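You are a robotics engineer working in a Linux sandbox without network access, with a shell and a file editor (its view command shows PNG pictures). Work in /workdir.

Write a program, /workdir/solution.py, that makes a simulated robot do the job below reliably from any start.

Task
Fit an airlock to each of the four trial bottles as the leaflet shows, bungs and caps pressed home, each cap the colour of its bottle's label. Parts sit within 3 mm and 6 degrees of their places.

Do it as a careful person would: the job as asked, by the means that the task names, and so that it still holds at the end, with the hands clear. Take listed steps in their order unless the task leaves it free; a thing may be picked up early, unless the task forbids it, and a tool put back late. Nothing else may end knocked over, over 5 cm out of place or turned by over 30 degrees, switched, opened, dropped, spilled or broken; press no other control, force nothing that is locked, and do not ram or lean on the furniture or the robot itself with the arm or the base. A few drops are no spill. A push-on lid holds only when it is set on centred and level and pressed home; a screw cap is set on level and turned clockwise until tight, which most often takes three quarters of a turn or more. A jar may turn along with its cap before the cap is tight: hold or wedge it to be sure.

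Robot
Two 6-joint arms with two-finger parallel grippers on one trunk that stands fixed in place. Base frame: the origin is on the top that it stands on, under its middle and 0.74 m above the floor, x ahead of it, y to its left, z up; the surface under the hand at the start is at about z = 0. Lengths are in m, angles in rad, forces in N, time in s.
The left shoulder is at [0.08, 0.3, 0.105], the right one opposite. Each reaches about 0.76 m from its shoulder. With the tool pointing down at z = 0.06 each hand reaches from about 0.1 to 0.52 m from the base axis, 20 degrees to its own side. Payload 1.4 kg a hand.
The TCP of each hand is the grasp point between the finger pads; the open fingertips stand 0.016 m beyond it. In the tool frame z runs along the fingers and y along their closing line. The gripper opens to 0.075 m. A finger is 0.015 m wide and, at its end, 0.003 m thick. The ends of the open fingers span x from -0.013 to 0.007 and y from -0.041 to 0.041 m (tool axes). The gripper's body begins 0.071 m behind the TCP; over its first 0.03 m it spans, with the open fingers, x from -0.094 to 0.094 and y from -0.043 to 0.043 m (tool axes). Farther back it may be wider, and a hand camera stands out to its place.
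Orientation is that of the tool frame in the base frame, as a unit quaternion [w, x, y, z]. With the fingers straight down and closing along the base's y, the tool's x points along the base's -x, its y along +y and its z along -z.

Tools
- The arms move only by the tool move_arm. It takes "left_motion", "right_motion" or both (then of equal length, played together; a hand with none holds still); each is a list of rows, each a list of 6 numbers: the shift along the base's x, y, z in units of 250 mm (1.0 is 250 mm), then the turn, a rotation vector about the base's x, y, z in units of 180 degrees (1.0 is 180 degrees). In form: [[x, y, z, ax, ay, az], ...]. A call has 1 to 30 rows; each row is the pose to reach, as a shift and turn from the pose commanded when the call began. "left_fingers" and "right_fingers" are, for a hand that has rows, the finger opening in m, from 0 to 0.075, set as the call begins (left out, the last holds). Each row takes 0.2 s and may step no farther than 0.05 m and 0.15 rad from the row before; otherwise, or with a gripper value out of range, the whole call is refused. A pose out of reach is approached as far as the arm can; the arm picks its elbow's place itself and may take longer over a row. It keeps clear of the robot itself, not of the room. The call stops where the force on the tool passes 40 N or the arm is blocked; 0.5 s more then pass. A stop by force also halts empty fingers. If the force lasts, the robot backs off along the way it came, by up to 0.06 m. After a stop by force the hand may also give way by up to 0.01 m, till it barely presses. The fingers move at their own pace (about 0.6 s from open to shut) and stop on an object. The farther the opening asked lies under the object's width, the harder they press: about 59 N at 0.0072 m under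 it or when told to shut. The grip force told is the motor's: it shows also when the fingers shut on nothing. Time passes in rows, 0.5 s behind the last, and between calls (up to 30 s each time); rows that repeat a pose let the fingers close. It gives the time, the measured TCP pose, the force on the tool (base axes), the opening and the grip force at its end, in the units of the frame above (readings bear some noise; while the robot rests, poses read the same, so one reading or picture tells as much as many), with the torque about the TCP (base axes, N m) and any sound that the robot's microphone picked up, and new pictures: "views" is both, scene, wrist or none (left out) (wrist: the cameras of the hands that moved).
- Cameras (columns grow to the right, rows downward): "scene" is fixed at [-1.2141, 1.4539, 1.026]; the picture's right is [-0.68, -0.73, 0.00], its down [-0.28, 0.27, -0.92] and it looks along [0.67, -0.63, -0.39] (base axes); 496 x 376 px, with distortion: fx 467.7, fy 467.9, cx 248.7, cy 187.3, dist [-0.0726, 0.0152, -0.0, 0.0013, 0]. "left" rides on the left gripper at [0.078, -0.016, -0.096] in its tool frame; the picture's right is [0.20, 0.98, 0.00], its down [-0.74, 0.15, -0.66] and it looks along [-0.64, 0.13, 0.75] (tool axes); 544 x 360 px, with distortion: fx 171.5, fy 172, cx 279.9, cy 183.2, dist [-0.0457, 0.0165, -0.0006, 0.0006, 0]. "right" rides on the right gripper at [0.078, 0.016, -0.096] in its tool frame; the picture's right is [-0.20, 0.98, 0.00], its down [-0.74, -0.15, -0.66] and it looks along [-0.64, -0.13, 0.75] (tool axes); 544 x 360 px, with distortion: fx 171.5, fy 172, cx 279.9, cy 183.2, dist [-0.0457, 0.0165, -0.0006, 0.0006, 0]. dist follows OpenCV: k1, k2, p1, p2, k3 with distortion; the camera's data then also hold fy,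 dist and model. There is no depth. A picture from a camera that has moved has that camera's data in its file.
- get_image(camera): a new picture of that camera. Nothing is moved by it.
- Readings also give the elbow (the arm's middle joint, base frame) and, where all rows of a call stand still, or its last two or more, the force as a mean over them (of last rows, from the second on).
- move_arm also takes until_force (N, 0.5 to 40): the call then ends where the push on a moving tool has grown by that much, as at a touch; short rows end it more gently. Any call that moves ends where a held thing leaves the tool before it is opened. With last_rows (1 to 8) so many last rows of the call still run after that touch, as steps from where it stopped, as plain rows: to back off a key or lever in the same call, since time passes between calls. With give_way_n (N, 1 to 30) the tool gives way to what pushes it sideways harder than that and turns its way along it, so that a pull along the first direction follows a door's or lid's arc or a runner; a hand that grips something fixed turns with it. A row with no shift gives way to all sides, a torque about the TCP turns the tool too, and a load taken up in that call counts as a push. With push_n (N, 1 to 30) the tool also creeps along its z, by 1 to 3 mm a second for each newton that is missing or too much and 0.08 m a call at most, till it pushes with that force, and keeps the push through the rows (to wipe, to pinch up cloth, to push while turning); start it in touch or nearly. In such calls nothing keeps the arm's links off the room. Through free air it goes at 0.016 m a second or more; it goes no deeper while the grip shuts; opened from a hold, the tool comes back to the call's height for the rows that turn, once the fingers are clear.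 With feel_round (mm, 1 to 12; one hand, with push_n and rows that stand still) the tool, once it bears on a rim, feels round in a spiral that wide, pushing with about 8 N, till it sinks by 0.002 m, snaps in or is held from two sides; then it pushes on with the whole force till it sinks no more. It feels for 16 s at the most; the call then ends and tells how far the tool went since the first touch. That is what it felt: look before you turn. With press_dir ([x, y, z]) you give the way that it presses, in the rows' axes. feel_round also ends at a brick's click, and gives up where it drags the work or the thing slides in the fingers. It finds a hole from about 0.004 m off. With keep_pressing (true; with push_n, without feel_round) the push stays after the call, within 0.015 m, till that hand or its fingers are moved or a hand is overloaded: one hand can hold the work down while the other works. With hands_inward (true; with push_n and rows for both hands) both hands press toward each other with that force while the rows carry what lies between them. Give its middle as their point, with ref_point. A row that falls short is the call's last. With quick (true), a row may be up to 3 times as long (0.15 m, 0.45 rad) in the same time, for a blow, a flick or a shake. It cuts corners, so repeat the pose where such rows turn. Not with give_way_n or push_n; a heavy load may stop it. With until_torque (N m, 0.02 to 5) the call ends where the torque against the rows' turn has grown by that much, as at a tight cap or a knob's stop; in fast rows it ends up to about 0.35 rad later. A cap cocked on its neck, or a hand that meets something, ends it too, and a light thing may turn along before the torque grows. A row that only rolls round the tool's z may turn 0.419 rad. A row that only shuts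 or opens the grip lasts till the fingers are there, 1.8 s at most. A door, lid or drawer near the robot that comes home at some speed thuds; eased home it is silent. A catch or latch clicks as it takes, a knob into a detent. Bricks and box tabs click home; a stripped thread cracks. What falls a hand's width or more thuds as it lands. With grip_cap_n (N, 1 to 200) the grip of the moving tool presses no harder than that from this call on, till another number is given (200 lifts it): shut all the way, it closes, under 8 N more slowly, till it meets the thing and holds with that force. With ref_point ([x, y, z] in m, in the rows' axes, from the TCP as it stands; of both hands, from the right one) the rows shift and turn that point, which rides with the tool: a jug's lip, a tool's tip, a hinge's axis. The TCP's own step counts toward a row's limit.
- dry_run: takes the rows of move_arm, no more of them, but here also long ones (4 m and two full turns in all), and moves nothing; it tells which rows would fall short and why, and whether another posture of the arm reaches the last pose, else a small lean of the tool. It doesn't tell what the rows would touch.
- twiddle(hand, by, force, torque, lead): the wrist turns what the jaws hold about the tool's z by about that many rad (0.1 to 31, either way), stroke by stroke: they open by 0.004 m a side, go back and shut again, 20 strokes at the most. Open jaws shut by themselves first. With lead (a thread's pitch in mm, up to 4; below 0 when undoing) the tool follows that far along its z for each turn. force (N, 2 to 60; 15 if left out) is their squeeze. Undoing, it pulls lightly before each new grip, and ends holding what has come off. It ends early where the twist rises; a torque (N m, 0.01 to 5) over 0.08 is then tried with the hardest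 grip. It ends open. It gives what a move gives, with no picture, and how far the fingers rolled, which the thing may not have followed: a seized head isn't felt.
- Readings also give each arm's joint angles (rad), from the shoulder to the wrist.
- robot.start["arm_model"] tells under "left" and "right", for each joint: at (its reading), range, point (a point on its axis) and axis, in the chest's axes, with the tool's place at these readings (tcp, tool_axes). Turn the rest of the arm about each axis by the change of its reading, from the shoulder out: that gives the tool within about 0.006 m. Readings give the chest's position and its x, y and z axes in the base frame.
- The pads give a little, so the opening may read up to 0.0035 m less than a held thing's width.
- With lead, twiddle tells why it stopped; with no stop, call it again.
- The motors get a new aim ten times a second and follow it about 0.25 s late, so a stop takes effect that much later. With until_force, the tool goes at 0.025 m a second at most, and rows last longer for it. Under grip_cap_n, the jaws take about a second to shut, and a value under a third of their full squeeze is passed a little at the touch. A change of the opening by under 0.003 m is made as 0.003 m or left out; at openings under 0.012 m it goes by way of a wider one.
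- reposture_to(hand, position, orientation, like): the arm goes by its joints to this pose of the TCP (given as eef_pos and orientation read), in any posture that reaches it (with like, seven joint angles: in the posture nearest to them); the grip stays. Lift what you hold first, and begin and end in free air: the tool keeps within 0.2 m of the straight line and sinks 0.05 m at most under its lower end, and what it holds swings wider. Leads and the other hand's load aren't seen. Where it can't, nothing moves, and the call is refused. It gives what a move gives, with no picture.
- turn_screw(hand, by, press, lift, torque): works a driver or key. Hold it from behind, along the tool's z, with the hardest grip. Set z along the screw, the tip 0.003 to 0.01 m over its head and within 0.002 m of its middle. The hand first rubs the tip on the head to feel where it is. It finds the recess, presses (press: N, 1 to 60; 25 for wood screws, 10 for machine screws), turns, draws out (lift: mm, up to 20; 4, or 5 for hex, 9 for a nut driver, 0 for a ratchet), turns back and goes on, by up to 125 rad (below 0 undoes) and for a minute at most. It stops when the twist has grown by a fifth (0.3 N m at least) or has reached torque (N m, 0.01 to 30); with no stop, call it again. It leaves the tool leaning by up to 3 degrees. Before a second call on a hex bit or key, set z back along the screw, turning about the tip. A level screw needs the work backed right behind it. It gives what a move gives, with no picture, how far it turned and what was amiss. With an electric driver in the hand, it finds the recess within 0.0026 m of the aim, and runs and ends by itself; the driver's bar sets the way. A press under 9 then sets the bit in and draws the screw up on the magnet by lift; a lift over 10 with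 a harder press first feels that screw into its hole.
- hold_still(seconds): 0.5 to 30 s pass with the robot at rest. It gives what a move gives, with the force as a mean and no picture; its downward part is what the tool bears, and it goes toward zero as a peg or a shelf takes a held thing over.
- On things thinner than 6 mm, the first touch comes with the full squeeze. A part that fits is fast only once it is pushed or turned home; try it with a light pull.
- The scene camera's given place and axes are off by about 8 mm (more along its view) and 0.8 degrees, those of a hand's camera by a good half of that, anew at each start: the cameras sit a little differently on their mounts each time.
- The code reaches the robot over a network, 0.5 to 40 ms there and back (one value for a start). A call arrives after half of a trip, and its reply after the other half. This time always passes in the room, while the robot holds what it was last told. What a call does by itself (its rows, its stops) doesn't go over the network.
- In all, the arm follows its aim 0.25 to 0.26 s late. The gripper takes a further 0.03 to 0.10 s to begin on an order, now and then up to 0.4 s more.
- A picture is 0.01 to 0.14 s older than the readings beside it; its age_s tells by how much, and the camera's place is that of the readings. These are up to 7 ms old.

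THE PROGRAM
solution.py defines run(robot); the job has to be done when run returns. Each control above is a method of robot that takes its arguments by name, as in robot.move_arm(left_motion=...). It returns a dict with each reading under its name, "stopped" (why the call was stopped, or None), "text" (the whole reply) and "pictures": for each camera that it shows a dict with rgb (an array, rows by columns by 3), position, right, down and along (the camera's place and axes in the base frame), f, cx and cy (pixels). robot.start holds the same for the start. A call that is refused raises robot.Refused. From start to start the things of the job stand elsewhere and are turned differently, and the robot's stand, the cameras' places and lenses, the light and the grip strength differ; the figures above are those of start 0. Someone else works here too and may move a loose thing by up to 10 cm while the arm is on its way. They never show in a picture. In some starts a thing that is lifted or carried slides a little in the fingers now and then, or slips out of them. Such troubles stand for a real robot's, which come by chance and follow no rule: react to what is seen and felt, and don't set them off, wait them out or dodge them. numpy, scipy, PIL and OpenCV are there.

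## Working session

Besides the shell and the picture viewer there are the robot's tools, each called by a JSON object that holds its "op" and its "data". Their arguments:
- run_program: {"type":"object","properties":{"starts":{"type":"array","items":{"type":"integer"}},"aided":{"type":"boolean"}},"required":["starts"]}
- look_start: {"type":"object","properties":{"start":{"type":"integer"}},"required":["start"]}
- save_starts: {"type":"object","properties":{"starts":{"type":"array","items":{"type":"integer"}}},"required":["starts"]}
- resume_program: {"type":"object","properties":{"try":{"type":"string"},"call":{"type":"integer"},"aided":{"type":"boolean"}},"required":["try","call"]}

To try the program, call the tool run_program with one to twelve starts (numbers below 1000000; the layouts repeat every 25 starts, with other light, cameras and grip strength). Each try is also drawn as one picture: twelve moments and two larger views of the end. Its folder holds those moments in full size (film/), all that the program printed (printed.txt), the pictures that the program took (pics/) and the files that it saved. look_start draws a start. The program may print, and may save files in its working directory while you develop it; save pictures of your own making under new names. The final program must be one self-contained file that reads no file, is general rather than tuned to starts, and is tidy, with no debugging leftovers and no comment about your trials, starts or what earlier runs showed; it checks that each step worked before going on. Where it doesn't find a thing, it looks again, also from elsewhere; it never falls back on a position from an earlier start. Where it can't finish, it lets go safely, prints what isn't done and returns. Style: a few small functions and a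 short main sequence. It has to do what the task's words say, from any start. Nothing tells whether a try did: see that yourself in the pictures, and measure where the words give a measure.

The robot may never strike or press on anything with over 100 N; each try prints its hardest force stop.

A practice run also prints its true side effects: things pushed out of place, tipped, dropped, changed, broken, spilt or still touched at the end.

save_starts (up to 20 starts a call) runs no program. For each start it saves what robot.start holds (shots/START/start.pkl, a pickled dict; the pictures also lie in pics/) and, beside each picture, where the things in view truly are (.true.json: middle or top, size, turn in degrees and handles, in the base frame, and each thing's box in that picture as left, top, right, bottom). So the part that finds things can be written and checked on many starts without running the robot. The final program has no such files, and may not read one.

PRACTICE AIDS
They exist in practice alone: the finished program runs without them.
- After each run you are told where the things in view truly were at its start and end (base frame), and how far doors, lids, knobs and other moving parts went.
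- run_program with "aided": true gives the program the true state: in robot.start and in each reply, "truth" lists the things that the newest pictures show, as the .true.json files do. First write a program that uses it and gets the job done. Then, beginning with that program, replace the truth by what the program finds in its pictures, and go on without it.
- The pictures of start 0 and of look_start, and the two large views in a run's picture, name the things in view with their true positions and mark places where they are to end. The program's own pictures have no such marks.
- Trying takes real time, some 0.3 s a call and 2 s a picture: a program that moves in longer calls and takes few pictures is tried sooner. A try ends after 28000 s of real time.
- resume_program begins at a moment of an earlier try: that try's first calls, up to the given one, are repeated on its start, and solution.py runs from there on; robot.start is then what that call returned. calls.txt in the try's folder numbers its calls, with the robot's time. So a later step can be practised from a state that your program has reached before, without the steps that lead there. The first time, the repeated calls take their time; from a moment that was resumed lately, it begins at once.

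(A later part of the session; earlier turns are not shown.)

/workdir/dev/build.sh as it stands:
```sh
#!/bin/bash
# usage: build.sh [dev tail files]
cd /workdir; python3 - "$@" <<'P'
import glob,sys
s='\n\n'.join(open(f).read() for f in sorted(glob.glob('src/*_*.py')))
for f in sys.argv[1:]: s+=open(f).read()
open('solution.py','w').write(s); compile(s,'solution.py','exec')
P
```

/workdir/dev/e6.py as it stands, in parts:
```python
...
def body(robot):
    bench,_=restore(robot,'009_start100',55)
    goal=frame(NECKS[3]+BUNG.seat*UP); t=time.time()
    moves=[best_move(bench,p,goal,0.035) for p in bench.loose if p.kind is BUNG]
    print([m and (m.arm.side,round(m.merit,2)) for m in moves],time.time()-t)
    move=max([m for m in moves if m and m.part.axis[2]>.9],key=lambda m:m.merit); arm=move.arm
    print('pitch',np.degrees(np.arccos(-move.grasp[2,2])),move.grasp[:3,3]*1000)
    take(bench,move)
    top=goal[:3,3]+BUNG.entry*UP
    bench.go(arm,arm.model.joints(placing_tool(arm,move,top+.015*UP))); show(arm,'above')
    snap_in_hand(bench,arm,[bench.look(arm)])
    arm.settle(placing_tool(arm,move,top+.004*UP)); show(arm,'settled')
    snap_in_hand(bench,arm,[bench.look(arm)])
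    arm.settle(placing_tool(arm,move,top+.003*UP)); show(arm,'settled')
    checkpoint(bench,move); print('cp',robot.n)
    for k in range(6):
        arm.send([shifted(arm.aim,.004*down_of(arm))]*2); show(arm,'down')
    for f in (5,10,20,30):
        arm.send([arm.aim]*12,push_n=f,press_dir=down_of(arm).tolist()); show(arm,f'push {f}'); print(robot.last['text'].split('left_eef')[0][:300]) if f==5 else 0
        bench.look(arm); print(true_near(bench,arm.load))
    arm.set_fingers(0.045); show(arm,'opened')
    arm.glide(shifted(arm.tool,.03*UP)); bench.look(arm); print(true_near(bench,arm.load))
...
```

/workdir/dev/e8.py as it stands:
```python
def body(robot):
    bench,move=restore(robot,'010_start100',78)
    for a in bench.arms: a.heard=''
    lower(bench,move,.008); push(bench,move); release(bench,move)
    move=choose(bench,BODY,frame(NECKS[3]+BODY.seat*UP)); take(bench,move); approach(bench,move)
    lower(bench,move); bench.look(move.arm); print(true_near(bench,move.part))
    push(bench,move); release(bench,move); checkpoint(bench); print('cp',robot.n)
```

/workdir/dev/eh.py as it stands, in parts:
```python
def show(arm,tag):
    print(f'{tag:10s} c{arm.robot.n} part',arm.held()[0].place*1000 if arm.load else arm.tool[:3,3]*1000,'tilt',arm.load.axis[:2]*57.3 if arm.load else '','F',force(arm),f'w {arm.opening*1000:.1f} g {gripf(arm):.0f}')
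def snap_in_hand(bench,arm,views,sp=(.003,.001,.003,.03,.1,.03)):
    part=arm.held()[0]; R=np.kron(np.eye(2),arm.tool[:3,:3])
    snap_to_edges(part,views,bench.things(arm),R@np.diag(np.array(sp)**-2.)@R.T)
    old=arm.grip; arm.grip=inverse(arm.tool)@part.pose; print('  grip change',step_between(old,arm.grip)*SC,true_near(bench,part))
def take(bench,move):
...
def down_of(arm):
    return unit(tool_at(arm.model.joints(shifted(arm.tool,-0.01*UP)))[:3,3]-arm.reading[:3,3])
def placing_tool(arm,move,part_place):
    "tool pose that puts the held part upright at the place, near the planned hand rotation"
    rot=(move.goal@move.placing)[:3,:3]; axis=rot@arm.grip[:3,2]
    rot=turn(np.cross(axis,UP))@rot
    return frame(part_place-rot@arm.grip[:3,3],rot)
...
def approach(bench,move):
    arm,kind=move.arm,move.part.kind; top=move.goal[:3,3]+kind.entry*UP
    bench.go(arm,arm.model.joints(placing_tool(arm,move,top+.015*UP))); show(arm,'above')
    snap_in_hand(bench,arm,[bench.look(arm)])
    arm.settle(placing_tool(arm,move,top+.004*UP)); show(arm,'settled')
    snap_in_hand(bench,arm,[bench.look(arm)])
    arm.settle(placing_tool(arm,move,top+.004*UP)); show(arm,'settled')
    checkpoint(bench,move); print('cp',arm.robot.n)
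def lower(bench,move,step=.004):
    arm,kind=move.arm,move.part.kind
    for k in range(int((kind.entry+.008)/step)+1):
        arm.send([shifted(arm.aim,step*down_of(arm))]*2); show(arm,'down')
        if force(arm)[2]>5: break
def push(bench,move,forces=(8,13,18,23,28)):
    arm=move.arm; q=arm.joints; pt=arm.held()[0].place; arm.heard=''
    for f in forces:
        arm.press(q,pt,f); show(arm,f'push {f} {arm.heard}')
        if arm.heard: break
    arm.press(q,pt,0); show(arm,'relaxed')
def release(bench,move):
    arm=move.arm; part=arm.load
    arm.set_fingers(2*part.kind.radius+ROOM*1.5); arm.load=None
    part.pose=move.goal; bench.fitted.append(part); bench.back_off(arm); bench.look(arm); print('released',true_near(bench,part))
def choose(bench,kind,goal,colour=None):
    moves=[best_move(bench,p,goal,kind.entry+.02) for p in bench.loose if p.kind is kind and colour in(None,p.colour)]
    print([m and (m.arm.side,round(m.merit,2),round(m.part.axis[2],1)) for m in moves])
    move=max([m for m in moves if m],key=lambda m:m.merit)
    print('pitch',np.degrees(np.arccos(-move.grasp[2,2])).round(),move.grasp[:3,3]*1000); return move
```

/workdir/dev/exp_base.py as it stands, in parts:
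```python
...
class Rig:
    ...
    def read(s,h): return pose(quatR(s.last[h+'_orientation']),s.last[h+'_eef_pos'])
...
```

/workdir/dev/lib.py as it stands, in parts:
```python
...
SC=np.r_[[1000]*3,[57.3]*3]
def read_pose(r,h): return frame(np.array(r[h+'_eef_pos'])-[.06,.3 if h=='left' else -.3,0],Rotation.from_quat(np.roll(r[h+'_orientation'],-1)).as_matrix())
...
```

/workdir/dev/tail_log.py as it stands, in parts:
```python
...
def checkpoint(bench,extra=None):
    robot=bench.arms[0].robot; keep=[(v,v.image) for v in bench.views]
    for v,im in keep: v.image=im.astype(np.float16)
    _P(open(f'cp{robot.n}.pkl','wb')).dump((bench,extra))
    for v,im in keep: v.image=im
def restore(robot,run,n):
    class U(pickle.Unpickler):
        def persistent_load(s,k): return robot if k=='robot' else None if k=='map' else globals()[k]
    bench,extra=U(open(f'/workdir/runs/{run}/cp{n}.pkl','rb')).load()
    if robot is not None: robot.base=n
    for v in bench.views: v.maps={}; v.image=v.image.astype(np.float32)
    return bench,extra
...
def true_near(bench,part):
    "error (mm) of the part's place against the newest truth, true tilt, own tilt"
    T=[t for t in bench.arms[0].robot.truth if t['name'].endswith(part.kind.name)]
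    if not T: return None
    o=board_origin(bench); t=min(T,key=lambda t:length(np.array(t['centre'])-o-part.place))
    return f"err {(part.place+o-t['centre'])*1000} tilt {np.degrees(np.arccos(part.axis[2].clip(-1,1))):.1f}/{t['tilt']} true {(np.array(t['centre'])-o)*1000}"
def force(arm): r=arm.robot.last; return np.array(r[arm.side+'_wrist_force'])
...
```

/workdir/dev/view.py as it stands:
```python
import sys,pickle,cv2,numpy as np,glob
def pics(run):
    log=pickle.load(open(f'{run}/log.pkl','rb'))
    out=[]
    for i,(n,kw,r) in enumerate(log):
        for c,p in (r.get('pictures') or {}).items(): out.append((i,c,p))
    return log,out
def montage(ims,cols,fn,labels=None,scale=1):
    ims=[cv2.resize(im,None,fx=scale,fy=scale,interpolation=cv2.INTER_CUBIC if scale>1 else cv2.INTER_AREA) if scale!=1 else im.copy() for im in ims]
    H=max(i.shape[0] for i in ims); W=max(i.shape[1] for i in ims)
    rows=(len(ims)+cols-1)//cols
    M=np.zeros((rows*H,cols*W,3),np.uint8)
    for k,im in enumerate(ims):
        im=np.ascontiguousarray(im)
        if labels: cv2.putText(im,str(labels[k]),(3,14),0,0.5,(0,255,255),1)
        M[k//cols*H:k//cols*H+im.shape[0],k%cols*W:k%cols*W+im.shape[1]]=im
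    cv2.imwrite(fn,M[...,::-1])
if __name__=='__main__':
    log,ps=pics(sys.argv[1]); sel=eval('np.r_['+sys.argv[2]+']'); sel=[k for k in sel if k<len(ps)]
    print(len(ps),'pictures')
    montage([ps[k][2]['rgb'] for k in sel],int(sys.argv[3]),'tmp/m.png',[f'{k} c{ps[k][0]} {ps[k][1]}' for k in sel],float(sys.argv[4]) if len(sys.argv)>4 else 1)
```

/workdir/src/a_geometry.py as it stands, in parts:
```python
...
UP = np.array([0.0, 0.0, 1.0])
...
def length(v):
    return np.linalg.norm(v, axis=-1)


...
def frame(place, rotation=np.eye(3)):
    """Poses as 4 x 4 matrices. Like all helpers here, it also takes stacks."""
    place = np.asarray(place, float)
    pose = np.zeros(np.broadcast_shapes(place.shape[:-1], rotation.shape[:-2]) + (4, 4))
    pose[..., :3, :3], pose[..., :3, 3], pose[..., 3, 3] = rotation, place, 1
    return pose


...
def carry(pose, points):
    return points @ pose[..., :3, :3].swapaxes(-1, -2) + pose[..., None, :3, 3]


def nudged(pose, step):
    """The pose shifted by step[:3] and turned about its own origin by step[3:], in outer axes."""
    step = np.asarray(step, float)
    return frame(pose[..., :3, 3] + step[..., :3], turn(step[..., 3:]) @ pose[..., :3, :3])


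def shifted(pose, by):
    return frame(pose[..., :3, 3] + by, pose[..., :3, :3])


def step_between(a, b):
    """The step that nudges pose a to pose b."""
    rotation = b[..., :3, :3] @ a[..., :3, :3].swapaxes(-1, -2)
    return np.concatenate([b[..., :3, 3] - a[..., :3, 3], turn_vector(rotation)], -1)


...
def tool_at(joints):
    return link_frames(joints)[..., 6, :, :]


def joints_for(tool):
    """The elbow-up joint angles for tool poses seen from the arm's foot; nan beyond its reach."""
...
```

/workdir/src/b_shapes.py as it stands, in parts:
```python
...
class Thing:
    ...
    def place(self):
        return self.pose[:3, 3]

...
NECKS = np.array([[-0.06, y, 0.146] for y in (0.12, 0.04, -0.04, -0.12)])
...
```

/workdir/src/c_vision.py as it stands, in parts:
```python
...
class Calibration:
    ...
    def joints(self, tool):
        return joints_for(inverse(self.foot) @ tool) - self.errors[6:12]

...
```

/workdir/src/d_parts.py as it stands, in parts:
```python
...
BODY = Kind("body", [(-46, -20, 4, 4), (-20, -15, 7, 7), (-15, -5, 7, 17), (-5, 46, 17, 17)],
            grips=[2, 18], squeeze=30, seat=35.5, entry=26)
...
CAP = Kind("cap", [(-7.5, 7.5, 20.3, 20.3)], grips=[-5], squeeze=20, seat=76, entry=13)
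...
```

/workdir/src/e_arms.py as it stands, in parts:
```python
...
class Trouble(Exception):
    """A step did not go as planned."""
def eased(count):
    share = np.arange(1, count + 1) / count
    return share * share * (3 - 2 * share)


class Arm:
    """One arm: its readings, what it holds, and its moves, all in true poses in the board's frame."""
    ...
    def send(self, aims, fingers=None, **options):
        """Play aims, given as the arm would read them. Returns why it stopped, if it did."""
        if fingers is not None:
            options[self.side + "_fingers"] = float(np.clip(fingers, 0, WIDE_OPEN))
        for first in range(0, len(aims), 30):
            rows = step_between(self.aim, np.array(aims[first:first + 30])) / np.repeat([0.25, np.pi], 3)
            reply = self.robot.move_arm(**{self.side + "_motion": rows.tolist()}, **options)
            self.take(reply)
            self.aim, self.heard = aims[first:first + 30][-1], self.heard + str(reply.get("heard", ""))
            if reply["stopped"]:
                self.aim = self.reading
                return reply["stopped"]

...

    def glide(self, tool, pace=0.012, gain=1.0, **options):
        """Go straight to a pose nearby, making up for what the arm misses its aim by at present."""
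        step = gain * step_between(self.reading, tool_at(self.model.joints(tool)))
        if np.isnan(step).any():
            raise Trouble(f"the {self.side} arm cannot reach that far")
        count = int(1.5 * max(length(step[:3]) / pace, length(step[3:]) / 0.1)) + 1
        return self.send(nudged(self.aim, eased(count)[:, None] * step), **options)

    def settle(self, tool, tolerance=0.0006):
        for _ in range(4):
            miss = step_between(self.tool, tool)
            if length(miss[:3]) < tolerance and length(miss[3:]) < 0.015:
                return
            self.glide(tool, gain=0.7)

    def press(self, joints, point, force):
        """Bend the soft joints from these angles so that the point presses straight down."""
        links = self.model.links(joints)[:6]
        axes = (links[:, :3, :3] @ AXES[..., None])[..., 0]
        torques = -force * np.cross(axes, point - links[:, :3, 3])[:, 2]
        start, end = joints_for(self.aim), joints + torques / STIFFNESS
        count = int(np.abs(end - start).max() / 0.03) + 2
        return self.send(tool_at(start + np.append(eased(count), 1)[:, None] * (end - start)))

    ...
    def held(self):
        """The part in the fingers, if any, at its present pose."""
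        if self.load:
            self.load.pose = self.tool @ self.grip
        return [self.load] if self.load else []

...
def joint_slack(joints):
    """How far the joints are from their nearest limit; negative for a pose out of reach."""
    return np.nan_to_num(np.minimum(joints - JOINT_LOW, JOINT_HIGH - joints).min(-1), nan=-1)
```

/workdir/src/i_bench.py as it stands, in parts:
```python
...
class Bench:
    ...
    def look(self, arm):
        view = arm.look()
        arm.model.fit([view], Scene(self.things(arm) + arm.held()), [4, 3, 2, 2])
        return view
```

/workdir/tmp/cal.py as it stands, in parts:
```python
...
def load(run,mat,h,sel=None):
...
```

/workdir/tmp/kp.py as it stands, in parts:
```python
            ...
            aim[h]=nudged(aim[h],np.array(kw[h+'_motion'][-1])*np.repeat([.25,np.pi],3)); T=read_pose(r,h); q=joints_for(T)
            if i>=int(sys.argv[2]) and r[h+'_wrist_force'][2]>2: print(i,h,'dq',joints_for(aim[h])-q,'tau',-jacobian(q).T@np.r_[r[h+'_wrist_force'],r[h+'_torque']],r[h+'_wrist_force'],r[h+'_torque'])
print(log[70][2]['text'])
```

View /workdir/tmp/m.png

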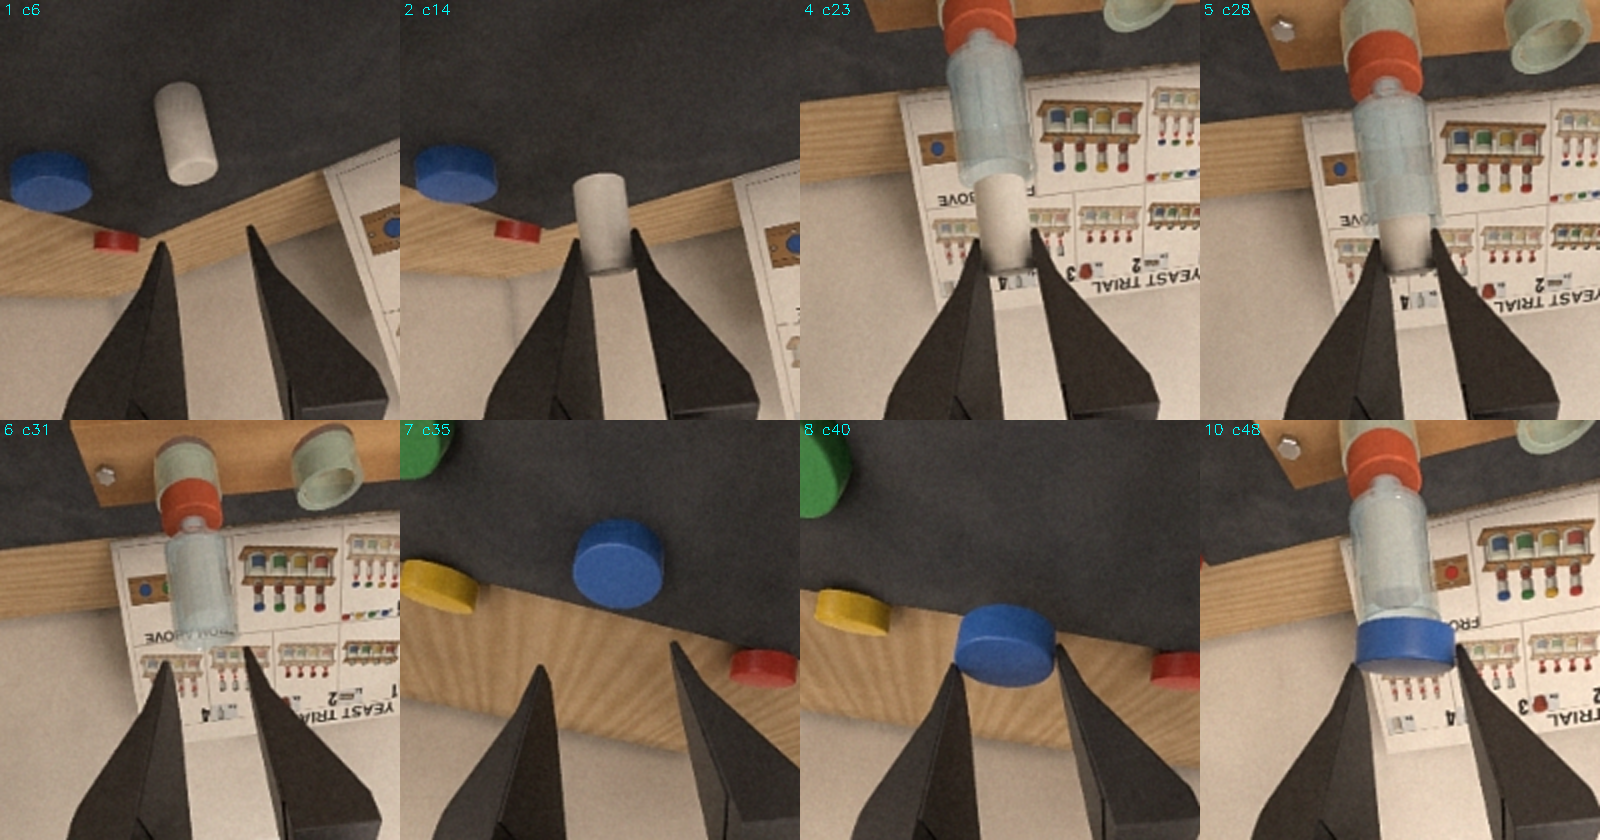

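```bash
cd /workdir && cat > dev/e10.py <<'E'
def body(robot):
    bench,move=restore(robot,'012_start100',109); arm=move.arm; top=move.goal[:3,3]+BODY.entry*UP
    for d in ([0,1],[1,0]):
        s=''
        for o in (0,1.5,-1.5,3,-3,4.5,-4.5,6,-6):
            off=np.r_[np.array(d)*o/1000,0]; arm.settle(placing_tool(arm,move,top+off+.003*UP)); p0=arm.held()[0].place.copy()
            arm.send([shifted(arm.aim,k*.0025*down_of(arm)) for k in range(1,8)]); p=arm.held()[0].place
            s+=f' {((p0-top)@np.r_[d,0])*1000:.1f}:{(p-top)[2]*1000:.0f}/{force(arm)[2]:.0f}'
            arm.glide(placing_tool(arm,move,np.r_[p[:2],top[2]+.005]))
        print(d,s); bench.look(arm); print(true_near(bench,arm.held()[0]))
E
dev/build.sh dev/tail_log.py dev/eh.py dev/e10.py
```

```text
(no output)
```

{"op": "resume_program", "data": {"try": "runs/012_start100", "call": 109, "aided": true}}

```text
start 100: the program ran to its end; ended at 263 s after 105 calls; force stops 0; side effects: air body3 is still touched; picture: runs/015_start100/film.png
truly, at the start (base frame, m): airlock body middle [0.222, 0.349, 0.026], turned 114.0 degrees; inner cup middle [0.2, -0.14, 0.028], turned -4.0 degrees; airlock body middle [0.388, 0.338, 0.026], turned 116.0 degrees; inner cup middle [0.216, -0.195, 0.028], turned 38.0 degrees; airlock body middle [0.491, 0.381, 0.026], turned -9.0 degrees; inner cup middle [0.372, -0.251, 0.028], turned -95.0 degrees; airlock body middle [0.525, 0.288, 0.046], turned -82.0 degrees; inner cup middle [0.273, -0.201, 0.028], turned 163.0 degrees; bored bung middle [0.17, 0.3, 0.016], turned -94.0 degrees; red airlock cap middle [0.484, -0.393, 0.013], turned -30.0 degrees; bored bung middle [0.261, 0.232, 0.025], turned 80.0 degrees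; yellow airlock cap middle [0.277, -0.386, 0.015], turned 110.0 degrees; bored bung middle [0.325, 0.375, 0.025], turned 72.0 degrees; green airlock cap middle [0.278, -0.292, 0.017], turned -125.0 degrees; bored bung middle [0.349, 0.279, 0.025], turned 17.0 degrees; blue airlock cap middle [0.369, -0.335, 0.017], turned -32.0 degrees
truly, at the end (base frame, m): airlock body middle [0.221, 0.351, 0.026], turned 114.0 degrees; inner cup middle [0.2, -0.14, 0.028], turned -4.0 degrees; airlock body middle [0.387, 0.34, 0.026], turned 116.0 degrees; inner cup middle [0.216, -0.195, 0.028], turned 38.0 degrees; airlock body middle [0.487, 0.382, 0.025], turned -9.0 degrees; inner cup middle [0.372, -0.251, 0.028], turned -95.0 degrees; airlock body middle [0.294, -0.122, 0.205], turned -93.0 degrees; inner cup middle [0.273, -0.201, 0.028], turned 163.0 degrees; bored bung middle [0.17, 0.3, 0.016], turned -94.0 degrees; red airlock cap middle [0.484, -0.393, 0.013], turned -30.0 degrees; bored bung middle [0.295, -0.12, 0.146], turned 79.0 degrees; yellow airlock cap middle [0.277, -0.387, 0.014], turned 110.0 degrees; bored bung middle [0.325, 0.375, 0.025], turned 72.0 degrees; green airlock cap middle [0.278, -0.292, 0.017], turned -124.0 degrees; bored bung middle [0.349, 0.279, 0.025], turned 17.0 degrees; blue airlock cap middle [0.369, -0.335, 0.017], turned -32.0 degrees
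[0, 1]  -0.3:-9/2 1.9:-14/1 -1.3:-3/4 2.9:1/6 -2.8:-1/4 4.4:0/6 -3.1:-2/7 5.6:0/4 -3.6:-2/4
err [-0.3  2.2  0.7] tilt 0.5/4 true [ -59. -125.  205.]
[1, 0]  0.7:-1/5 1.0:-15/0 -1.5:-14/1 3.1:-2/3 -2.5:-2/3 3.8:-0/2 -5.6:0/6 9.4:0/5 -4.4:-2/4
err [-2.2  1.7  0.8] tilt 0.5/2 true [ -61. -122.  205.]
```

```bash
cd /workdir
cat > tmp/fr.py <<'E'
import sys; sys.path.insert(0,'dev')
from lib import *
import matplotlib; matplotlib.use('Agg'); import matplotlib.pyplot as plt
fig,ax=plt.subplots(2,3,figsize=(13,7))
def chain(*parts):
    out=[]
    for run,n in parts:
        log=pickle.load(open(f'runs/{run}/log.pkl','rb')); out+=log[(1 if out else 0):(n+1 if n else None)]
    return out
for log,c in((chain(('009_start100',55),('010_start100',23),('012_start100',50),('014_start100',0)),'r'),(chain(('009_start100',55),('010_start100',23),('012_start100',31),('015_start100',0)),'b')):
  aim={h:read_pose(log[0][2],h) for h in('left','right')}; prev={h:joints_for(aim[h]) for h in aim}; D=[]
  for i,(n,kw,r) in enumerate(log):
    for h in aim:
        if n=='move_arm' and h+'_motion' in kw:
            aim[h]=nudged(aim[h],np.array(kw[h+'_motion'][-1])*np.repeat([.25,np.pi],3)); q=joints_for(read_pose(r,h))
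            if abs(r[h+'_wrist_force'][2])<2.5 and h=='left': D.append((q-prev[h],joints_for(aim[h])-q))
            prev[h]=q
  D=np.array(D)
  for j in range(6): a=ax.flat[j]; a.plot(D[:,0,j]*1000,D[:,1,j]*1000,c+'.'); a.set_xscale('symlog',linthresh=2); a.set_ylim(-25,25); a.grid(True)
plt.tight_layout(); plt.savefig('tmp/m.png',dpi=80)
E
python3 tmp/fr.py
```

```text
Traceback (most recent call last):
  File "/workdir/tmp/fr.py", line 3, in <module>
    import matplotlib; matplotlib.use('Agg'); import matplotlib.pyplot as plt
    ^^^^^^^^^^^^^^^^^
ModuleNotFoundError: No module named 'matplotlib'
```

```bash
cd /workdir && cat >> dev/lib.py <<'E'
def chain(*parts):
    out=[]
    for run,n in parts:
        log=pickle.load(open(f'runs/{run}/log.pkl','rb')); out+=log[(1 if out else 0):(n+1 if n else None)]
    return out
E
cat > tmp/fr.py <<'E'
import sys; sys.path.insert(0,'dev')
from lib import *
np.set_printoptions(precision=1)
D=[]
for log,i0 in((chain(('009_start100',55),('010_start100',23),('012_start100',50),('014_start100',0)),0),(chain(('009_start100',55),('010_start100',23),('012_start100',31),('015_start100',0)),110)):
  aim={h:read_pose(log[0][2],h) for h in('left','right')}; prev={h:joints_for(aim[h]) for h in aim}
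  for i,(n,kw,r) in enumerate(log):
    for h in aim:
        if n=='move_arm' and h+'_motion' in kw:
            aim[h]=nudged(aim[h],np.array(kw[h+'_motion'][-1])*np.repeat([.25,np.pi],3)); q=joints_for(read_pose(r,h))
            if abs(r[h+'_wrist_force'][2])<2 and h=='left' and i>=i0: D.append((q-prev[h],joints_for(aim[h])-q))
            if h=='left' and 100<i<110 and not i0: print(i,'moved',(q-prev[h])*1000,'lag',(joints_for(aim[h])-q)*1000)
            prev[h]=q
D=np.array(D)*1000
for j in range(6):
    s=f'j{j+1}'
    for lo,hi in((-9e9,-100),(-100,-15),(-15,-5),(-5,-1),(-1,1),(1,5),(5,15),(15,100),(100,9e9)):
        x=D[(D[:,0,j]>lo)&(D[:,0,j]<=hi),1,j]; s+=f' | {np.median(x):5.1f}~{x.std():4.1f}({len(x):2d})' if len(x) else ' |'+' '*15
    print(s)
E
python3 tmp/fr.py
```

```text
102 moved [ -4.6 -22.   98.3 -71.5  -0.9  -5. ] lag [-5.  -6.8  0.3 -4.4  0.1 -3.6]
103 moved [ -2.5 -24.5  36.6 -24.6   1.4  -2. ] lag [-4.1 -3.2 -1.9 -2.4 -1.1 -2.2]
104 moved [-3.1 -3.4 10.  -6.3 -2.6  0.7] lag [-0.8 -3.5 -3.5 -1.3  0.7 -2.1]
105 moved [ 1.  -0.1 -0.3  0.6  0.5  0.8] lag [ 0.6 -4.7 -1.8 -2.7  1.2 -2.6]
107 moved [0. 0. 0. 0. 0. 0.] lag [ 1.7 -8.1  4.9 -8.8  1.6 -3.3]
108 moved [  4.4 -10.1  19.  -15.7   2.6  -2. ] lag [-1.6 -1.4 -7.5  0.8 -0.7 -2.1]
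109 moved [-3.  -5.7 10.6 -7.7 -1.9 -1.5] lag [ -0.5   8.  -24.9  13.4  -0.2   0.2]
j1 |  -2.6~ 3.0(10) |  -1.6~ 3.3( 2) |  -2.5~ 1.7( 4) |  -0.8~ 2.1(29) |  -0.4~ 2.2(31) |   0.5~ 2.6(16) |   3.3~ 2.0( 7) |  -1.3~ 3.0( 3) |   1.0~ 2.7( 9)
j2 |  -4.2~ 3.3( 9) |  -4.7~ 8.2(13) |  -5.8~ 7.9(16) |  -3.3~ 6.6(12) |  -2.2~ 4.8(14) |  -1.0~ 5.7(19) |   2.1~ 4.8( 6) |   6.5~10.1(16) |   4.5~ 3.2( 6)
j3 |  -4.8~10.1(14) |  -1.4~13.8(14) |  -4.9~11.1( 8) |  -1.0~12.0(13) |   1.3~ 6.0( 7) |   3.6~ 8.9( 9) |  -2.3~ 9.8(16) |  -0.2~11.8(16) |   2.8~ 5.0(14)
j4 |  -3.3~ 2.1( 6) |  -1.3~ 5.2(19) |  -1.3~11.5(15) |  -4.5~ 7.7(16) |  -0.3~ 4.9( 7) |  -3.0~11.2(14) |   2.3~ 9.2(10) |   2.1~12.3(15) |   6.7~ 6.9( 9)
j5 |  -4.3~ 2.7( 6) |  -0.7~ 2.5( 5) |  -2.2~ 4.7( 7) |   0.4~ 3.2(26) |  -0.2~ 4.9(24) |   1.0~ 5.0(23) |   0.7~ 4.4( 9) |   1.3~ 0.9( 3) |   2.3~ 2.0( 8)
j6 |  -3.1~ 3.3(11) |  -4.5~ 4.5( 3) |   1.2~ 3.5( 6) |   0.2~ 3.5(26) |   1.1~ 2.9(33) |   1.2~ 2.9(18) |   1.1~ 0.5( 3) |   5.5~ 2.3( 3) |   2.8~ 3.0( 8)
```

```bash
cd /workdir && cat > tmp/fr2.py <<'E'
import sys; sys.path.insert(0,'dev')
from lib import *
np.set_printoptions(precision=1)
for log,h,rng in((chain(('009_start100',55),('010_start100',23),('012_start100',50),('014_start100',0)),'left',[*range(69,79),*range(102,110)]),(chain(('009_start100',55),('010_start100',23),('012_start100',50),('014_start100',0)),'right',[*range(136,140),*range(147,154),*range(162,166)])):
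  aim=read_pose(log[0][2],h); prev=aim
  for i,(n,kw,r) in enumerate(log):
        if n=='move_arm' and h+'_motion' in kw:
            st=np.array(kw[h+'_motion'][-1])*np.repeat([.25,np.pi],3); aim=nudged(aim,st); T=read_pose(r,h); q=joints_for(T)
            if i in rng: print(i,'cmd',(st*SC)[:3],'moved',(step_between(prev,T)*SC)[:3],'lag',step_between(T,aim)*SC,'jlag',((joints_for(aim)-q)*1000).round(),'q3 %.2f'%q[2])
            prev=T
E
python3 tmp/fr2.py
```

```text
70 cmd [ 0.2 -0.3 -8.6] moved [ -1.1  -2.2 -12.2] lag [ 2.3  0.4  2.4 -0.7 -0.1  0.2] jlag [ 7. -5.  2. -7.  7.  0.] q3 0.96
71 cmd [ 1.   1.3 -0. ] moved [ 1.6  1.8 -0.9] lag [ 1.7 -0.1  3.3 -0.5  0.  -0. ] jlag [  5.   1. -12.   4.   8.   2.] q3 1.00
72 cmd [-0.2  0.   0.6] moved [-0.5 -0.3 -0.1] lag [ 2.   0.2  4.  -0.7 -0.   0.1] jlag [  6.  -1. -11.   3.   8.   2.] q3 1.00
73 cmd [0.2 0.2 0.7] moved [0.5 0.3 0. ] lag [ 1.7  0.2  4.7 -0.8 -0.1  0. ] jlag [ 6. -3. -9.  1. 10.  2.] q3 1.00
75 cmd [0.4 0.4 0.1] moved [1.2 0.4 2.2] lag [ 1.   0.2  2.6 -0.5  0.1 -0.2] jlag [ 4.  0. -8.  4.  9.  4.] q3 0.99
76 cmd [-0.4  0.1 -1.4] moved [ 0.1  0.6 -1.4] lag [ 0.5 -0.3  2.6 -0.3  0.  -0.3] jlag [  2.   5. -16.  10.   7.   6.] q3 1.00
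77 cmd [-0.5 -0.3 -0.5] moved [-0.8  1.   1.4] lag [ 0.8 -1.6  0.7 -0.3  0.1 -0.1] jlag [  1.   6. -11.   1.   6.   1.] q3 0.99
78 cmd [ 0.1 -1.  -1.4] moved [ 0.2 -0.5 -0.7] lag [ 0.7 -2.1 -0.1 -0.4 -0.   0. ] jlag [ -0.   2.   1. -10.   4.  -3.] q3 0.98
102 cmd [-1.1 -2.7 -8.7] moved [  0.3  -4.5 -13.7] lag [-2.2 -1.3  3.4 -0.5 -0.2 -0.1] jlag [-5. -7.  0. -4.  0. -4.] q3 0.73
103 cmd [-1.3  0.4  0.9] moved [-2.   0.3  2. ] lag [-1.4 -1.2  2.3 -0.3 -0.2 -0.1] jlag [-4. -3. -2. -2. -1. -2.] q3 0.77
104 cmd [ 0.1  0.2 -0.5] moved [-0.9 -0.5 -1.1] lag [-0.4 -0.4  2.9 -0.4 -0.2  0. ] jlag [-1. -3. -3. -1.  1. -2.] q3 0.78
105 cmd [0.8 0.6 0.2] moved [0.3 0.3 0.1] lag [ 0.  -0.1  3.  -0.5 -0.1  0.1] jlag [ 1. -5. -2. -3.  1. -3.] q3 0.77
107 cmd [0.5 0.  0. ] moved [0. 0. 0.] lag [ 0.6 -0.1  3.  -0.6 -0.2  0.2] jlag [ 2. -8.  5. -9.  2. -3.] q3 0.77
108 cmd [0.5 0.  0. ] moved [1.5 0.6 0.1] lag [-0.4 -0.7  3.  -0.4 -0.2  0. ] jlag [-2. -1. -7.  1. -1. -2.] q3 0.79
109 cmd [-0.5 -0.4 -0. ] moved [-1.1 -0.5 -0.1] lag [ 0.1 -0.6  3.  -0.2 -0.1 -0. ] jlag [ -1.   8. -25.  13.  -0.   0.] q3 0.80
136 cmd [-1.3 -0.3 -5.1] moved [-2.  -0.6 -5.9] lag [-0.5  0.1 -2.6 -0.3 -0.1  0.5] jlag [  2.   1.  12. -17.   1.  -9.] q3 2.37
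137 cmd [ 0.1  0.1 -1. ] moved [ 0.9 -0.8 -2.2] lag [-1.3  1.  -1.4 -0.3  0.   0.5] jlag [ 6. -2.  8. -7.  2. -6.] q3 2.38
138 cmd [-0.6  0.6  0.5] moved [-0.8  1.2 -0.9] lag [-1.1  0.4 -0.  -0.4 -0.1  0.2] jlag [ 7. -3.  4. -0.  8. -3.] q3 2.39
139 cmd [ 0.  -0.2  1.2] moved [-0.2  0.1  1. ] lag [-0.9  0.1  0.1 -0.5  0.1  0.1] jlag [ 6. -1. -0.  4.  9. -1.] q3 2.39
147 cmd [-0.5  0.5 -9.3] moved [ -0.9   0.7 -10. ] lag [-0.6  0.8  0.8  0.1 -0.3  0.2] jlag [ 5. -3.  2. -3.  4. -0.] q3 1.46
148 cmd [ 0.1 -0.  -2.3] moved [ 0.3  0.5 -1.5] lag [-0.7  0.3 -0.1  0.1 -0.4 -0. ] jlag [ 6. -7.  9. -7.  7.  3.] q3 1.47
149 cmd [-0.1 -0.4 -1.3] moved [-1.1 -0.6 -1.6] lag [ 0.3  0.5  0.2 -0.1 -0.5 -0.2] jlag [ 6. -1.  3. -4. 11.  5.] q3 1.49
150 cmd [ 0.7  0.1 -0.2] moved [ 0.4  0.4 -0.4] lag [ 0.6  0.2  0.5 -0.  -0.3 -0.2] jlag [ 2.  1. -1. -2.  6.  2.] q3 1.49
152 cmd [-0.  -0.2 -0.6] moved [ 0.9 -1.4  0.1] lag [-0.4  1.4 -0.2 -0.   0.2 -0. ] jlag [ 4.  6. -6.  5.  1.  6.] q3 1.49
153 cmd [-0.7  0.8 -0.7] moved [-0.9  0.8 -0.5] lag [-0.1  1.4 -0.4  0.   0.1 -0.1] jlag [ 4.  3. -1.  0.  2.  5.] q3 1.48
162 cmd [0. 0. 0.] moved [-0.1 -0.1 -0.7] lag [-1.4  0.2 -1.2  0.2  0.4 -0.4] jlag [-2.  3.  2.  4. -4.  5.] q3 1.69
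164 cmd [ -2.5   2.3 -36.5] moved [ -2.7   2.2 -34.6] lag [-1.2  0.3 -3.1  0.1  0.1 -0.3] jlag [-0.  2. 10. -8. -1.  6.] q3 1.80
165 cmd [ 0.1  0.1 -5.5] moved [-0.2 -0.1 -7.4] lag [-0.9  0.4 -1.2 -0.   0.3 -0.1] jlag [1. 3. 2. 1. 1. 4.] q3 1.83
```

```bash
cd /workdir && cat > dev/e11.py <<'E'
def body(robot):
    bench,move=restore(robot,'012_start100',109); arm=move.arm
    arm.glide(shifted(arm.tool,.015*UP)); T0=arm.reading; A0=arm.aim
    def pr(tag): print(f'{tag:8s}',(step_between(T0,arm.reading)*SC)[:3],((arm.joints-joints_for(arm.aim))*1000).round(),f"{robot.last['time']:.1f}")
    for k in range(3): arm.send([A0]); pr('zero')
    for k in range(2): arm.send([A0]*8); pr('zero8')
    arm.take(robot.hold_still(seconds=2)); pr('hold')
    for k in (1,2,3,4,3,2,1,0,-1,-2): arm.send([shifted(A0,[0,.001*k,0])]*2); pr(f'y{k}')
    for k in range(4): arm.send([shifted(A0,[0,0,.004]),shifted(A0,[0,0,.004]),shifted(A0,[0,0,.002])]+[A0]*3); pr('dip')
    for k in (1,2,3,2,1,0): a=shifted(A0,[0,.001*k,0]); arm.send([shifted(a,[0,0,.004]),shifted(a,[0,0,.004]),shifted(a,[0,0,.002])]+[a]*3); pr(f'dip y{k}')
E
dev/build.sh dev/tail_log.py dev/eh.py dev/e11.py
```

```text
(no output)
```

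{"op": "resume_program", "data": {"try": "runs/012_start100", "call": 109}}

```text
start 100: the program ran to its end; ended at 197 s after 27 calls; force stops 0; side effects: air body3 is still touched; picture: runs/016_start100/film.png
truly, at the start (base frame, m): airlock body middle [0.222, 0.349, 0.026], turned 114.0 degrees; inner cup middle [0.2, -0.14, 0.028], turned -4.0 degrees; airlock body middle [0.388, 0.338, 0.026], turned 116.0 degrees; inner cup middle [0.216, -0.195, 0.028], turned 38.0 degrees; airlock body middle [0.491, 0.381, 0.026], turned -9.0 degrees; inner cup middle [0.372, -0.251, 0.028], turned -95.0 degrees; airlock body middle [0.525, 0.288, 0.046], turned -82.0 degrees; inner cup middle [0.273, -0.201, 0.028], turned 163.0 degrees; bored bung middle [0.17, 0.3, 0.016], turned -94.0 degrees; red airlock cap middle [0.484, -0.393, 0.013], turned -30.0 degrees; bored bung middle [0.261, 0.232, 0.025], turned 80.0 degrees; yellow airlock cap middle [0.277, -0.386, 0.015], turned 110.0 degrees; bored bung middle [0.325, 0.375, 0.025], turned 72.0 degrees; green airlock cap middle [0.278, -0.292, 0.017], turned -125.0 degrees; bored bung middle [0.349, 0.279, 0.025], turned 17.0 degrees; blue airlock cap middle [0.369, -0.335, 0.017], turned -32.0 degrees
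truly, at the end (base frame, m): airlock body middle [0.221, 0.351, 0.026], turned 114.0 degrees; inner cup middle [0.2, -0.14, 0.028], turned -4.0 degrees; airlock body middle [0.387, 0.34, 0.026], turned 116.0 degrees; inner cup middle [0.216, -0.195, 0.028], turned 38.0 degrees; airlock body middle [0.487, 0.382, 0.025], turned -9.0 degrees; inner cup middle [0.372, -0.251, 0.028], turned -95.0 degrees; airlock body middle [0.295, -0.123, 0.223], turned -91.0 degrees; inner cup middle [0.273, -0.201, 0.028], turned 163.0 degrees; bored bung middle [0.17, 0.3, 0.016], turned -94.0 degrees; red airlock cap middle [0.484, -0.393, 0.013], turned -30.0 degrees; bored bung middle [0.295, -0.12, 0.146], turned 79.0 degrees; yellow airlock cap middle [0.277, -0.387, 0.015], turned 110.0 degrees; bored bung middle [0.325, 0.375, 0.025], turned 72.0 degrees; green airlock cap middle [0.278, -0.292, 0.017], turned -124.0 degrees; bored bung middle [0.349, 0.279, 0.025], turned 17.0 degrees; blue airlock cap middle [0.369, -0.335, 0.017], turned -32.0 degrees
zero     [-1.  -0.5  0.3] [ -2. -15.  35. -22.   1.  -8.] 161.8
zero     [-1.  -0.5  0.4] [ -2. -14.  33. -21.   1.  -8.] 162.5
zero     [-1.  -0.5  0.4] [ -2. -14.  33. -21.   1.  -8.] 163.3
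zero8    [-1.  -0.5  0.4] [ -2. -14.  33. -21.   1.  -8.] 165.4
zero8    [-1.  -0.6  0.5] [ -2. -13.  31. -20.   1.  -8.] 167.6
hold     [-1.  -0.6  0.5] [ -2. -13.  31. -20.   1.  -8.] 170.1
y1       [-0.8 -0.3  0.5] [ -2.  -7.  20. -15.   1.  -9.] 171.0
y2       [-0.8  0.6 -2. ] [ -3.  -4.  25. -16.   0.  -9.] 172.0
y3       [-0.4  1.7 -2.1] [-2.  2. 12. -7. -0. -8.] 172.9
y4       [-0.8  2.2 -2.1] [ -4.   4.  10.  -7.  -1. -10.] 173.9
y3       [-1.1  1.8 -1.4] [ -4.  -7.  27. -17.  -3. -12.] 174.8
y2       [-1.4  1.6 -1.3] [ -3. -14.  39. -22.  -0. -10.] 175.7
y1       [-1.4  0.3  0.7] [ -3. -18.  39. -25.   0.  -8.] 176.7
y0       [-1.4  0.3  0.8] [ -2. -25.  50. -29.   1.  -7.] 177.6
y-1      [-1.1 -1.7  1.4] [ -2. -14.  29. -19.   0.  -8.] 178.6
y-2      [-0.6 -1.9  0.7] [ -0. -22.  46. -28.   2.  -6.] 179.5
dip      [-1.  -1.2 -3.3] [ -3.  -8.  35. -20.  -1.  -8.] 181.3
dip      [-0.4 -1.5 -2.5] [-1.  5.  9. -5.  3. -7.] 183.0
dip      [-0.6 -1.5 -2.1] [ -3.   8.   2.  -0.  -0. -10.] 184.8
dip      [-0.4 -1.9 -3.9] [ -3.   1.  22. -14.  -1. -10.] 186.5
dip y1   [-0.3 -0.4 -2.6] [-1.  3. 13. -8.  3. -8.] 188.2
dip y2   [-0.6  0.1 -2.3] [ -3.   9.  -0.  -0.  -1. -10.] 190.0
dip y3   [-0.7  1.3 -2.1] [ -3.   3.  11.  -7.  -2. -12.] 191.7
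dip y2   [-0.8  0.2 -2.7] [ -4.   1.  17. -11.  -2. -11.] 193.5
dip y1   [-0.8 -0.5 -1.1] [-2.  6.  2. -2.  1. -9.] 195.2
dip y0   [-0.1 -1.6 -5. ] [ -1.  -1.  31. -18.   1.  -9.] 196.9
```

```bash
cd /workdir
python3 - <<'E'
s=open('/workdir/src/e_arms.py').read()
a=s.index('    def settle(self'); b=s.index('    def press(self')
s=s[:a]+'''    def settle(self, tool, point=np.zeros(3), tolerance=0.0005):
        """Bring a point of the hand right over its place. Friction repeats itself if the hand comes from above."""
        for attempt in range(5):
            miss = carry(tool, point[None])[0] - carry(self.tool, point[None])[0]
            if attempt and length(miss[:2]) < tolerance and abs(miss[2]) < 0.0015:
                return
            aim = nudged(self.aim, self.step_to(tool) * (0.8 if attempt else 1))
            self.move(shifted(aim, np.array([[0.005], [0.005], [0.0025], [0], [0]]) * UP))

'''+s[b:]
a=s.index('    def glide(self'); b=s.index('    def settle(self')
s=s[:a]+'''    def move(self, aims, **options):
        stopped = self.send(aims, **options)
        if stopped:
            raise Trouble(f"the {self.side} arm was held up ({stopped})")

    def step_to(self, tool):
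        step = step_between(self.reading, tool_at(np.nan_to_num(self.model.joints(tool), nan=0)))
        if joint_slack(self.model.joints(tool)) < -0.03:
            raise Trouble(f"the {self.side} arm cannot reach that far")
        return step

    def glide(self, tool, pace=0.012):
        """Go straight to a pose nearby, making up for what the arm misses its aim by at present."""
        step = self.step_to(tool)
        count = int(1.5 * max(length(step[:3]) / pace, length(step[3:]) / 0.1)) + 1
        self.move(nudged(self.aim, np.append(eased(count), 1)[:, None] * step))

'''+s[b:]
open('/workdir/src/e_arms.py','w').write(s)
s=open('/workdir/dev/eh.py').read()
s=s.replace("    arm.settle(placing_tool(arm,move,top+.004*UP)); show(arm,'settled')\n    snap","    arm.glide(placing_tool(arm,move,top+.008*UP)); arm.settle(placing_tool(arm,move,top+.004*UP)); show(arm,'settled')\n    snap")
open('/workdir/dev/eh.py','w').write(s)
E
cat > dev/e12.py <<'E'
def body(robot):
    bench,_=restore(robot,'014_start100',159); bench.fitted=[p for p in bench.fitted]
    for p in bench.loose:
        if p.colour=='blue': p.pose=frame([.014,-.335,.0165])
    move=choose(bench,CAP,frame(NECKS[3]+CAP.seat*UP),'blue'); take(bench,move); approach(bench,move); arm=move.arm
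    top=move.goal[:3,3]+CAP.entry*UP
    for d in ([0,1],[1,0]):
        s=''
        for o in (0,1.5,-1.5,3,-3,4.5,-4.5):
            off=np.r_[np.array(d)*o/1000,0]; arm.settle(placing_tool(arm,move,top+off+.004*UP)); p0=arm.held()[0].place.copy()
            arm.send([shifted(arm.aim,k*.0025*down_of(arm)) for k in range(1,9)]); p=arm.held()[0].place
            s+=f' {((p0-top)@np.r_[d,0])*1000:.1f}>{((p-top)@np.r_[d,0])*1000:.1f}:{p[2]*1000:.0f}/{force(arm)[2]:.0f}'
            arm.glide(placing_tool(arm,move,np.r_[p[:2],top[2]+.007]))
        print(d,s,arm.heard); bench.look(arm); print(true_near(bench,arm.held()[0]))
    snap_in_hand(bench,arm,[bench.look(arm)]); arm.settle(placing_tool(arm,move,top+.004*UP))
    lower(bench,move); bench.look(move.arm); print(true_near(bench,move.part))
    push(bench,move); release(bench,move); checkpoint(bench); print('cp',robot.n)
E
dev/build.sh dev/tail_log.py dev/eh.py dev/e12.py
```

```text
(no output)
```

{"op": "resume_program", "data": {"try": "runs/014_start100", "call": 159, "aided": true}}

```text
start 100: the program crashed; ended at 248 s after 14 calls; force stops 0; side effects: none; picture: runs/017_start100/film.png
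truly, at the start (base frame, m): airlock body middle [0.222, 0.349, 0.026], turned 114.0 degrees; inner cup middle [0.2, -0.14, 0.028], turned -4.0 degrees; airlock body middle [0.388, 0.338, 0.026], turned 116.0 degrees; inner cup middle [0.216, -0.195, 0.028], turned 38.0 degrees; airlock body middle [0.491, 0.381, 0.026], turned -9.0 degrees; inner cup middle [0.372, -0.251, 0.028], turned -95.0 degrees; airlock body middle [0.525, 0.288, 0.046], turned -82.0 degrees; inner cup middle [0.273, -0.201, 0.028], turned 163.0 degrees; bored bung middle [0.17, 0.3, 0.016], turned -94.0 degrees; red airlock cap middle [0.484, -0.393, 0.013], turned -30.0 degrees; bored bung middle [0.261, 0.232, 0.025], turned 80.0 degrees; yellow airlock cap middle [0.277, -0.386, 0.015], turned 110.0 degrees; bored bung middle [0.325, 0.375, 0.025], turned 72.0 degrees; green airlock cap middle [0.278, -0.292, 0.017], turned -125.0 degrees; bored bung middle [0.349, 0.279, 0.025], turned 17.0 degrees; blue airlock cap middle [0.369, -0.335, 0.017], turned -32.0 degrees
truly, at the end (base frame, m): airlock body middle [0.221, 0.351, 0.026], turned 114.0 degrees; inner cup middle [0.2, -0.14, 0.028], turned -4.0 degrees; airlock body middle [0.387, 0.34, 0.026], turned 116.0 degrees; inner cup middle [0.216, -0.195, 0.028], turned 38.0 degrees; airlock body middle [0.487, 0.382, 0.025], turned -9.0 degrees; inner cup middle [0.295, -0.12, 0.197], turned -65.0 degrees; airlock body middle [0.295, -0.12, 0.181], turned -92.0 degrees; inner cup middle [0.273, -0.201, 0.028], turned 163.0 degrees; bored bung middle [0.17, 0.3, 0.016], turned -94.0 degrees; red airlock cap middle [0.484, -0.393, 0.013], turned -30.0 degrees; bored bung middle [0.295, -0.12, 0.146], turned 80.0 degrees;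 yellow airlock cap middle [0.277, -0.387, 0.014], turned 110.0 degrees; bored bung middle [0.325, 0.375, 0.025], turned 72.0 degrees; green airlock cap middle [0.278, -0.292, 0.017], turned -124.0 degrees; bored bung middle [0.349, 0.279, 0.025], turned 17.0 degrees; blue airlock cap middle [0.444, -0.275, 0.017], turned -3.0 degrees
[('right', np.float64(1.0), np.float64(1.0))]
pitch 40.0 [-0.   2.7  9.5]
  before err [ 0.   0.  -0.5] tilt 0.0/0 true [  14. -335.   17.]
  after  err [ 0.3  0.1 -0.4] tilt 0.0/0 true [  14. -335.   17.]
at part    c169 part [  15.  -331.7   27.3] tilt  F [ 0.2 -1.3  0.3] w 52.8 g 0
closed     c170 part [  12.2 -335.    14.7] tilt [0.3 0.2] F [-1.  -0.1  0.4] w 40.0 g 16
lifted     c171 part [  12.9 -334.9   50.9] tilt [0.8 0.2] F [-0.4 -0.4 -0.2] w 40.0 g 16
  grip change [-1.2 -0.3 -0.8 -0.2  1.9  0.1] err [ 0.6 -0.3 -0.7] tilt 1.8/0 true [  12. -335.   53.]
Traceback (most recent call last):
  File "solution.py", line 1019, in run
    try: body(robot)
         ~~~~^^^^^^^
  File "solution.py", line 1053, in body
    move=choose(bench,CAP,frame(NECKS[3]+CAP.seat*UP),'blue'); take(bench,move); approach(bench,move); arm=move.arm
                                                                                 ~~~~~~~~^^^^^^^^^^^^
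  File "solution.py", line 1023, in approach
    bench.go(arm,arm.model.joints(placing_tool(arm,move,top+.015*UP))); show(arm,'above')
    ~~~~~~~~^^^^^^^^^^^^^^^^^^^^^^^^^^^^^^^^^^^^^^^^^^^^^^^^^^^^^^^^^^
  File "solution.py", line 927, in go
    arm.swing(stop)
    ~~~~~~~~~^^^^^^
  File "solution.py", line 691, in swing
    raise Trouble(f"the {self.side} arm was held up ({stopped or 'it fell short'})")
<run_path>.Trouble: the right arm was held up (stopped in row 10 (right hand): the held thing left the tool; the commanded pose is now the measured one)
```

```bash
cd /workdir
sed -i "s/if p.colour=='blue': p.pose=frame(\[.014,-.335,.0165\])/if p.colour=='green': p.pose=frame([-.077,-.292,.0165])/; s/CAP.seat\*UP),'blue')/CAP.seat*UP),'green')/" dev/e12.py; dev/build.sh dev/tail_log.py dev/eh.py dev/e12.py
```

```text
(no output)
```

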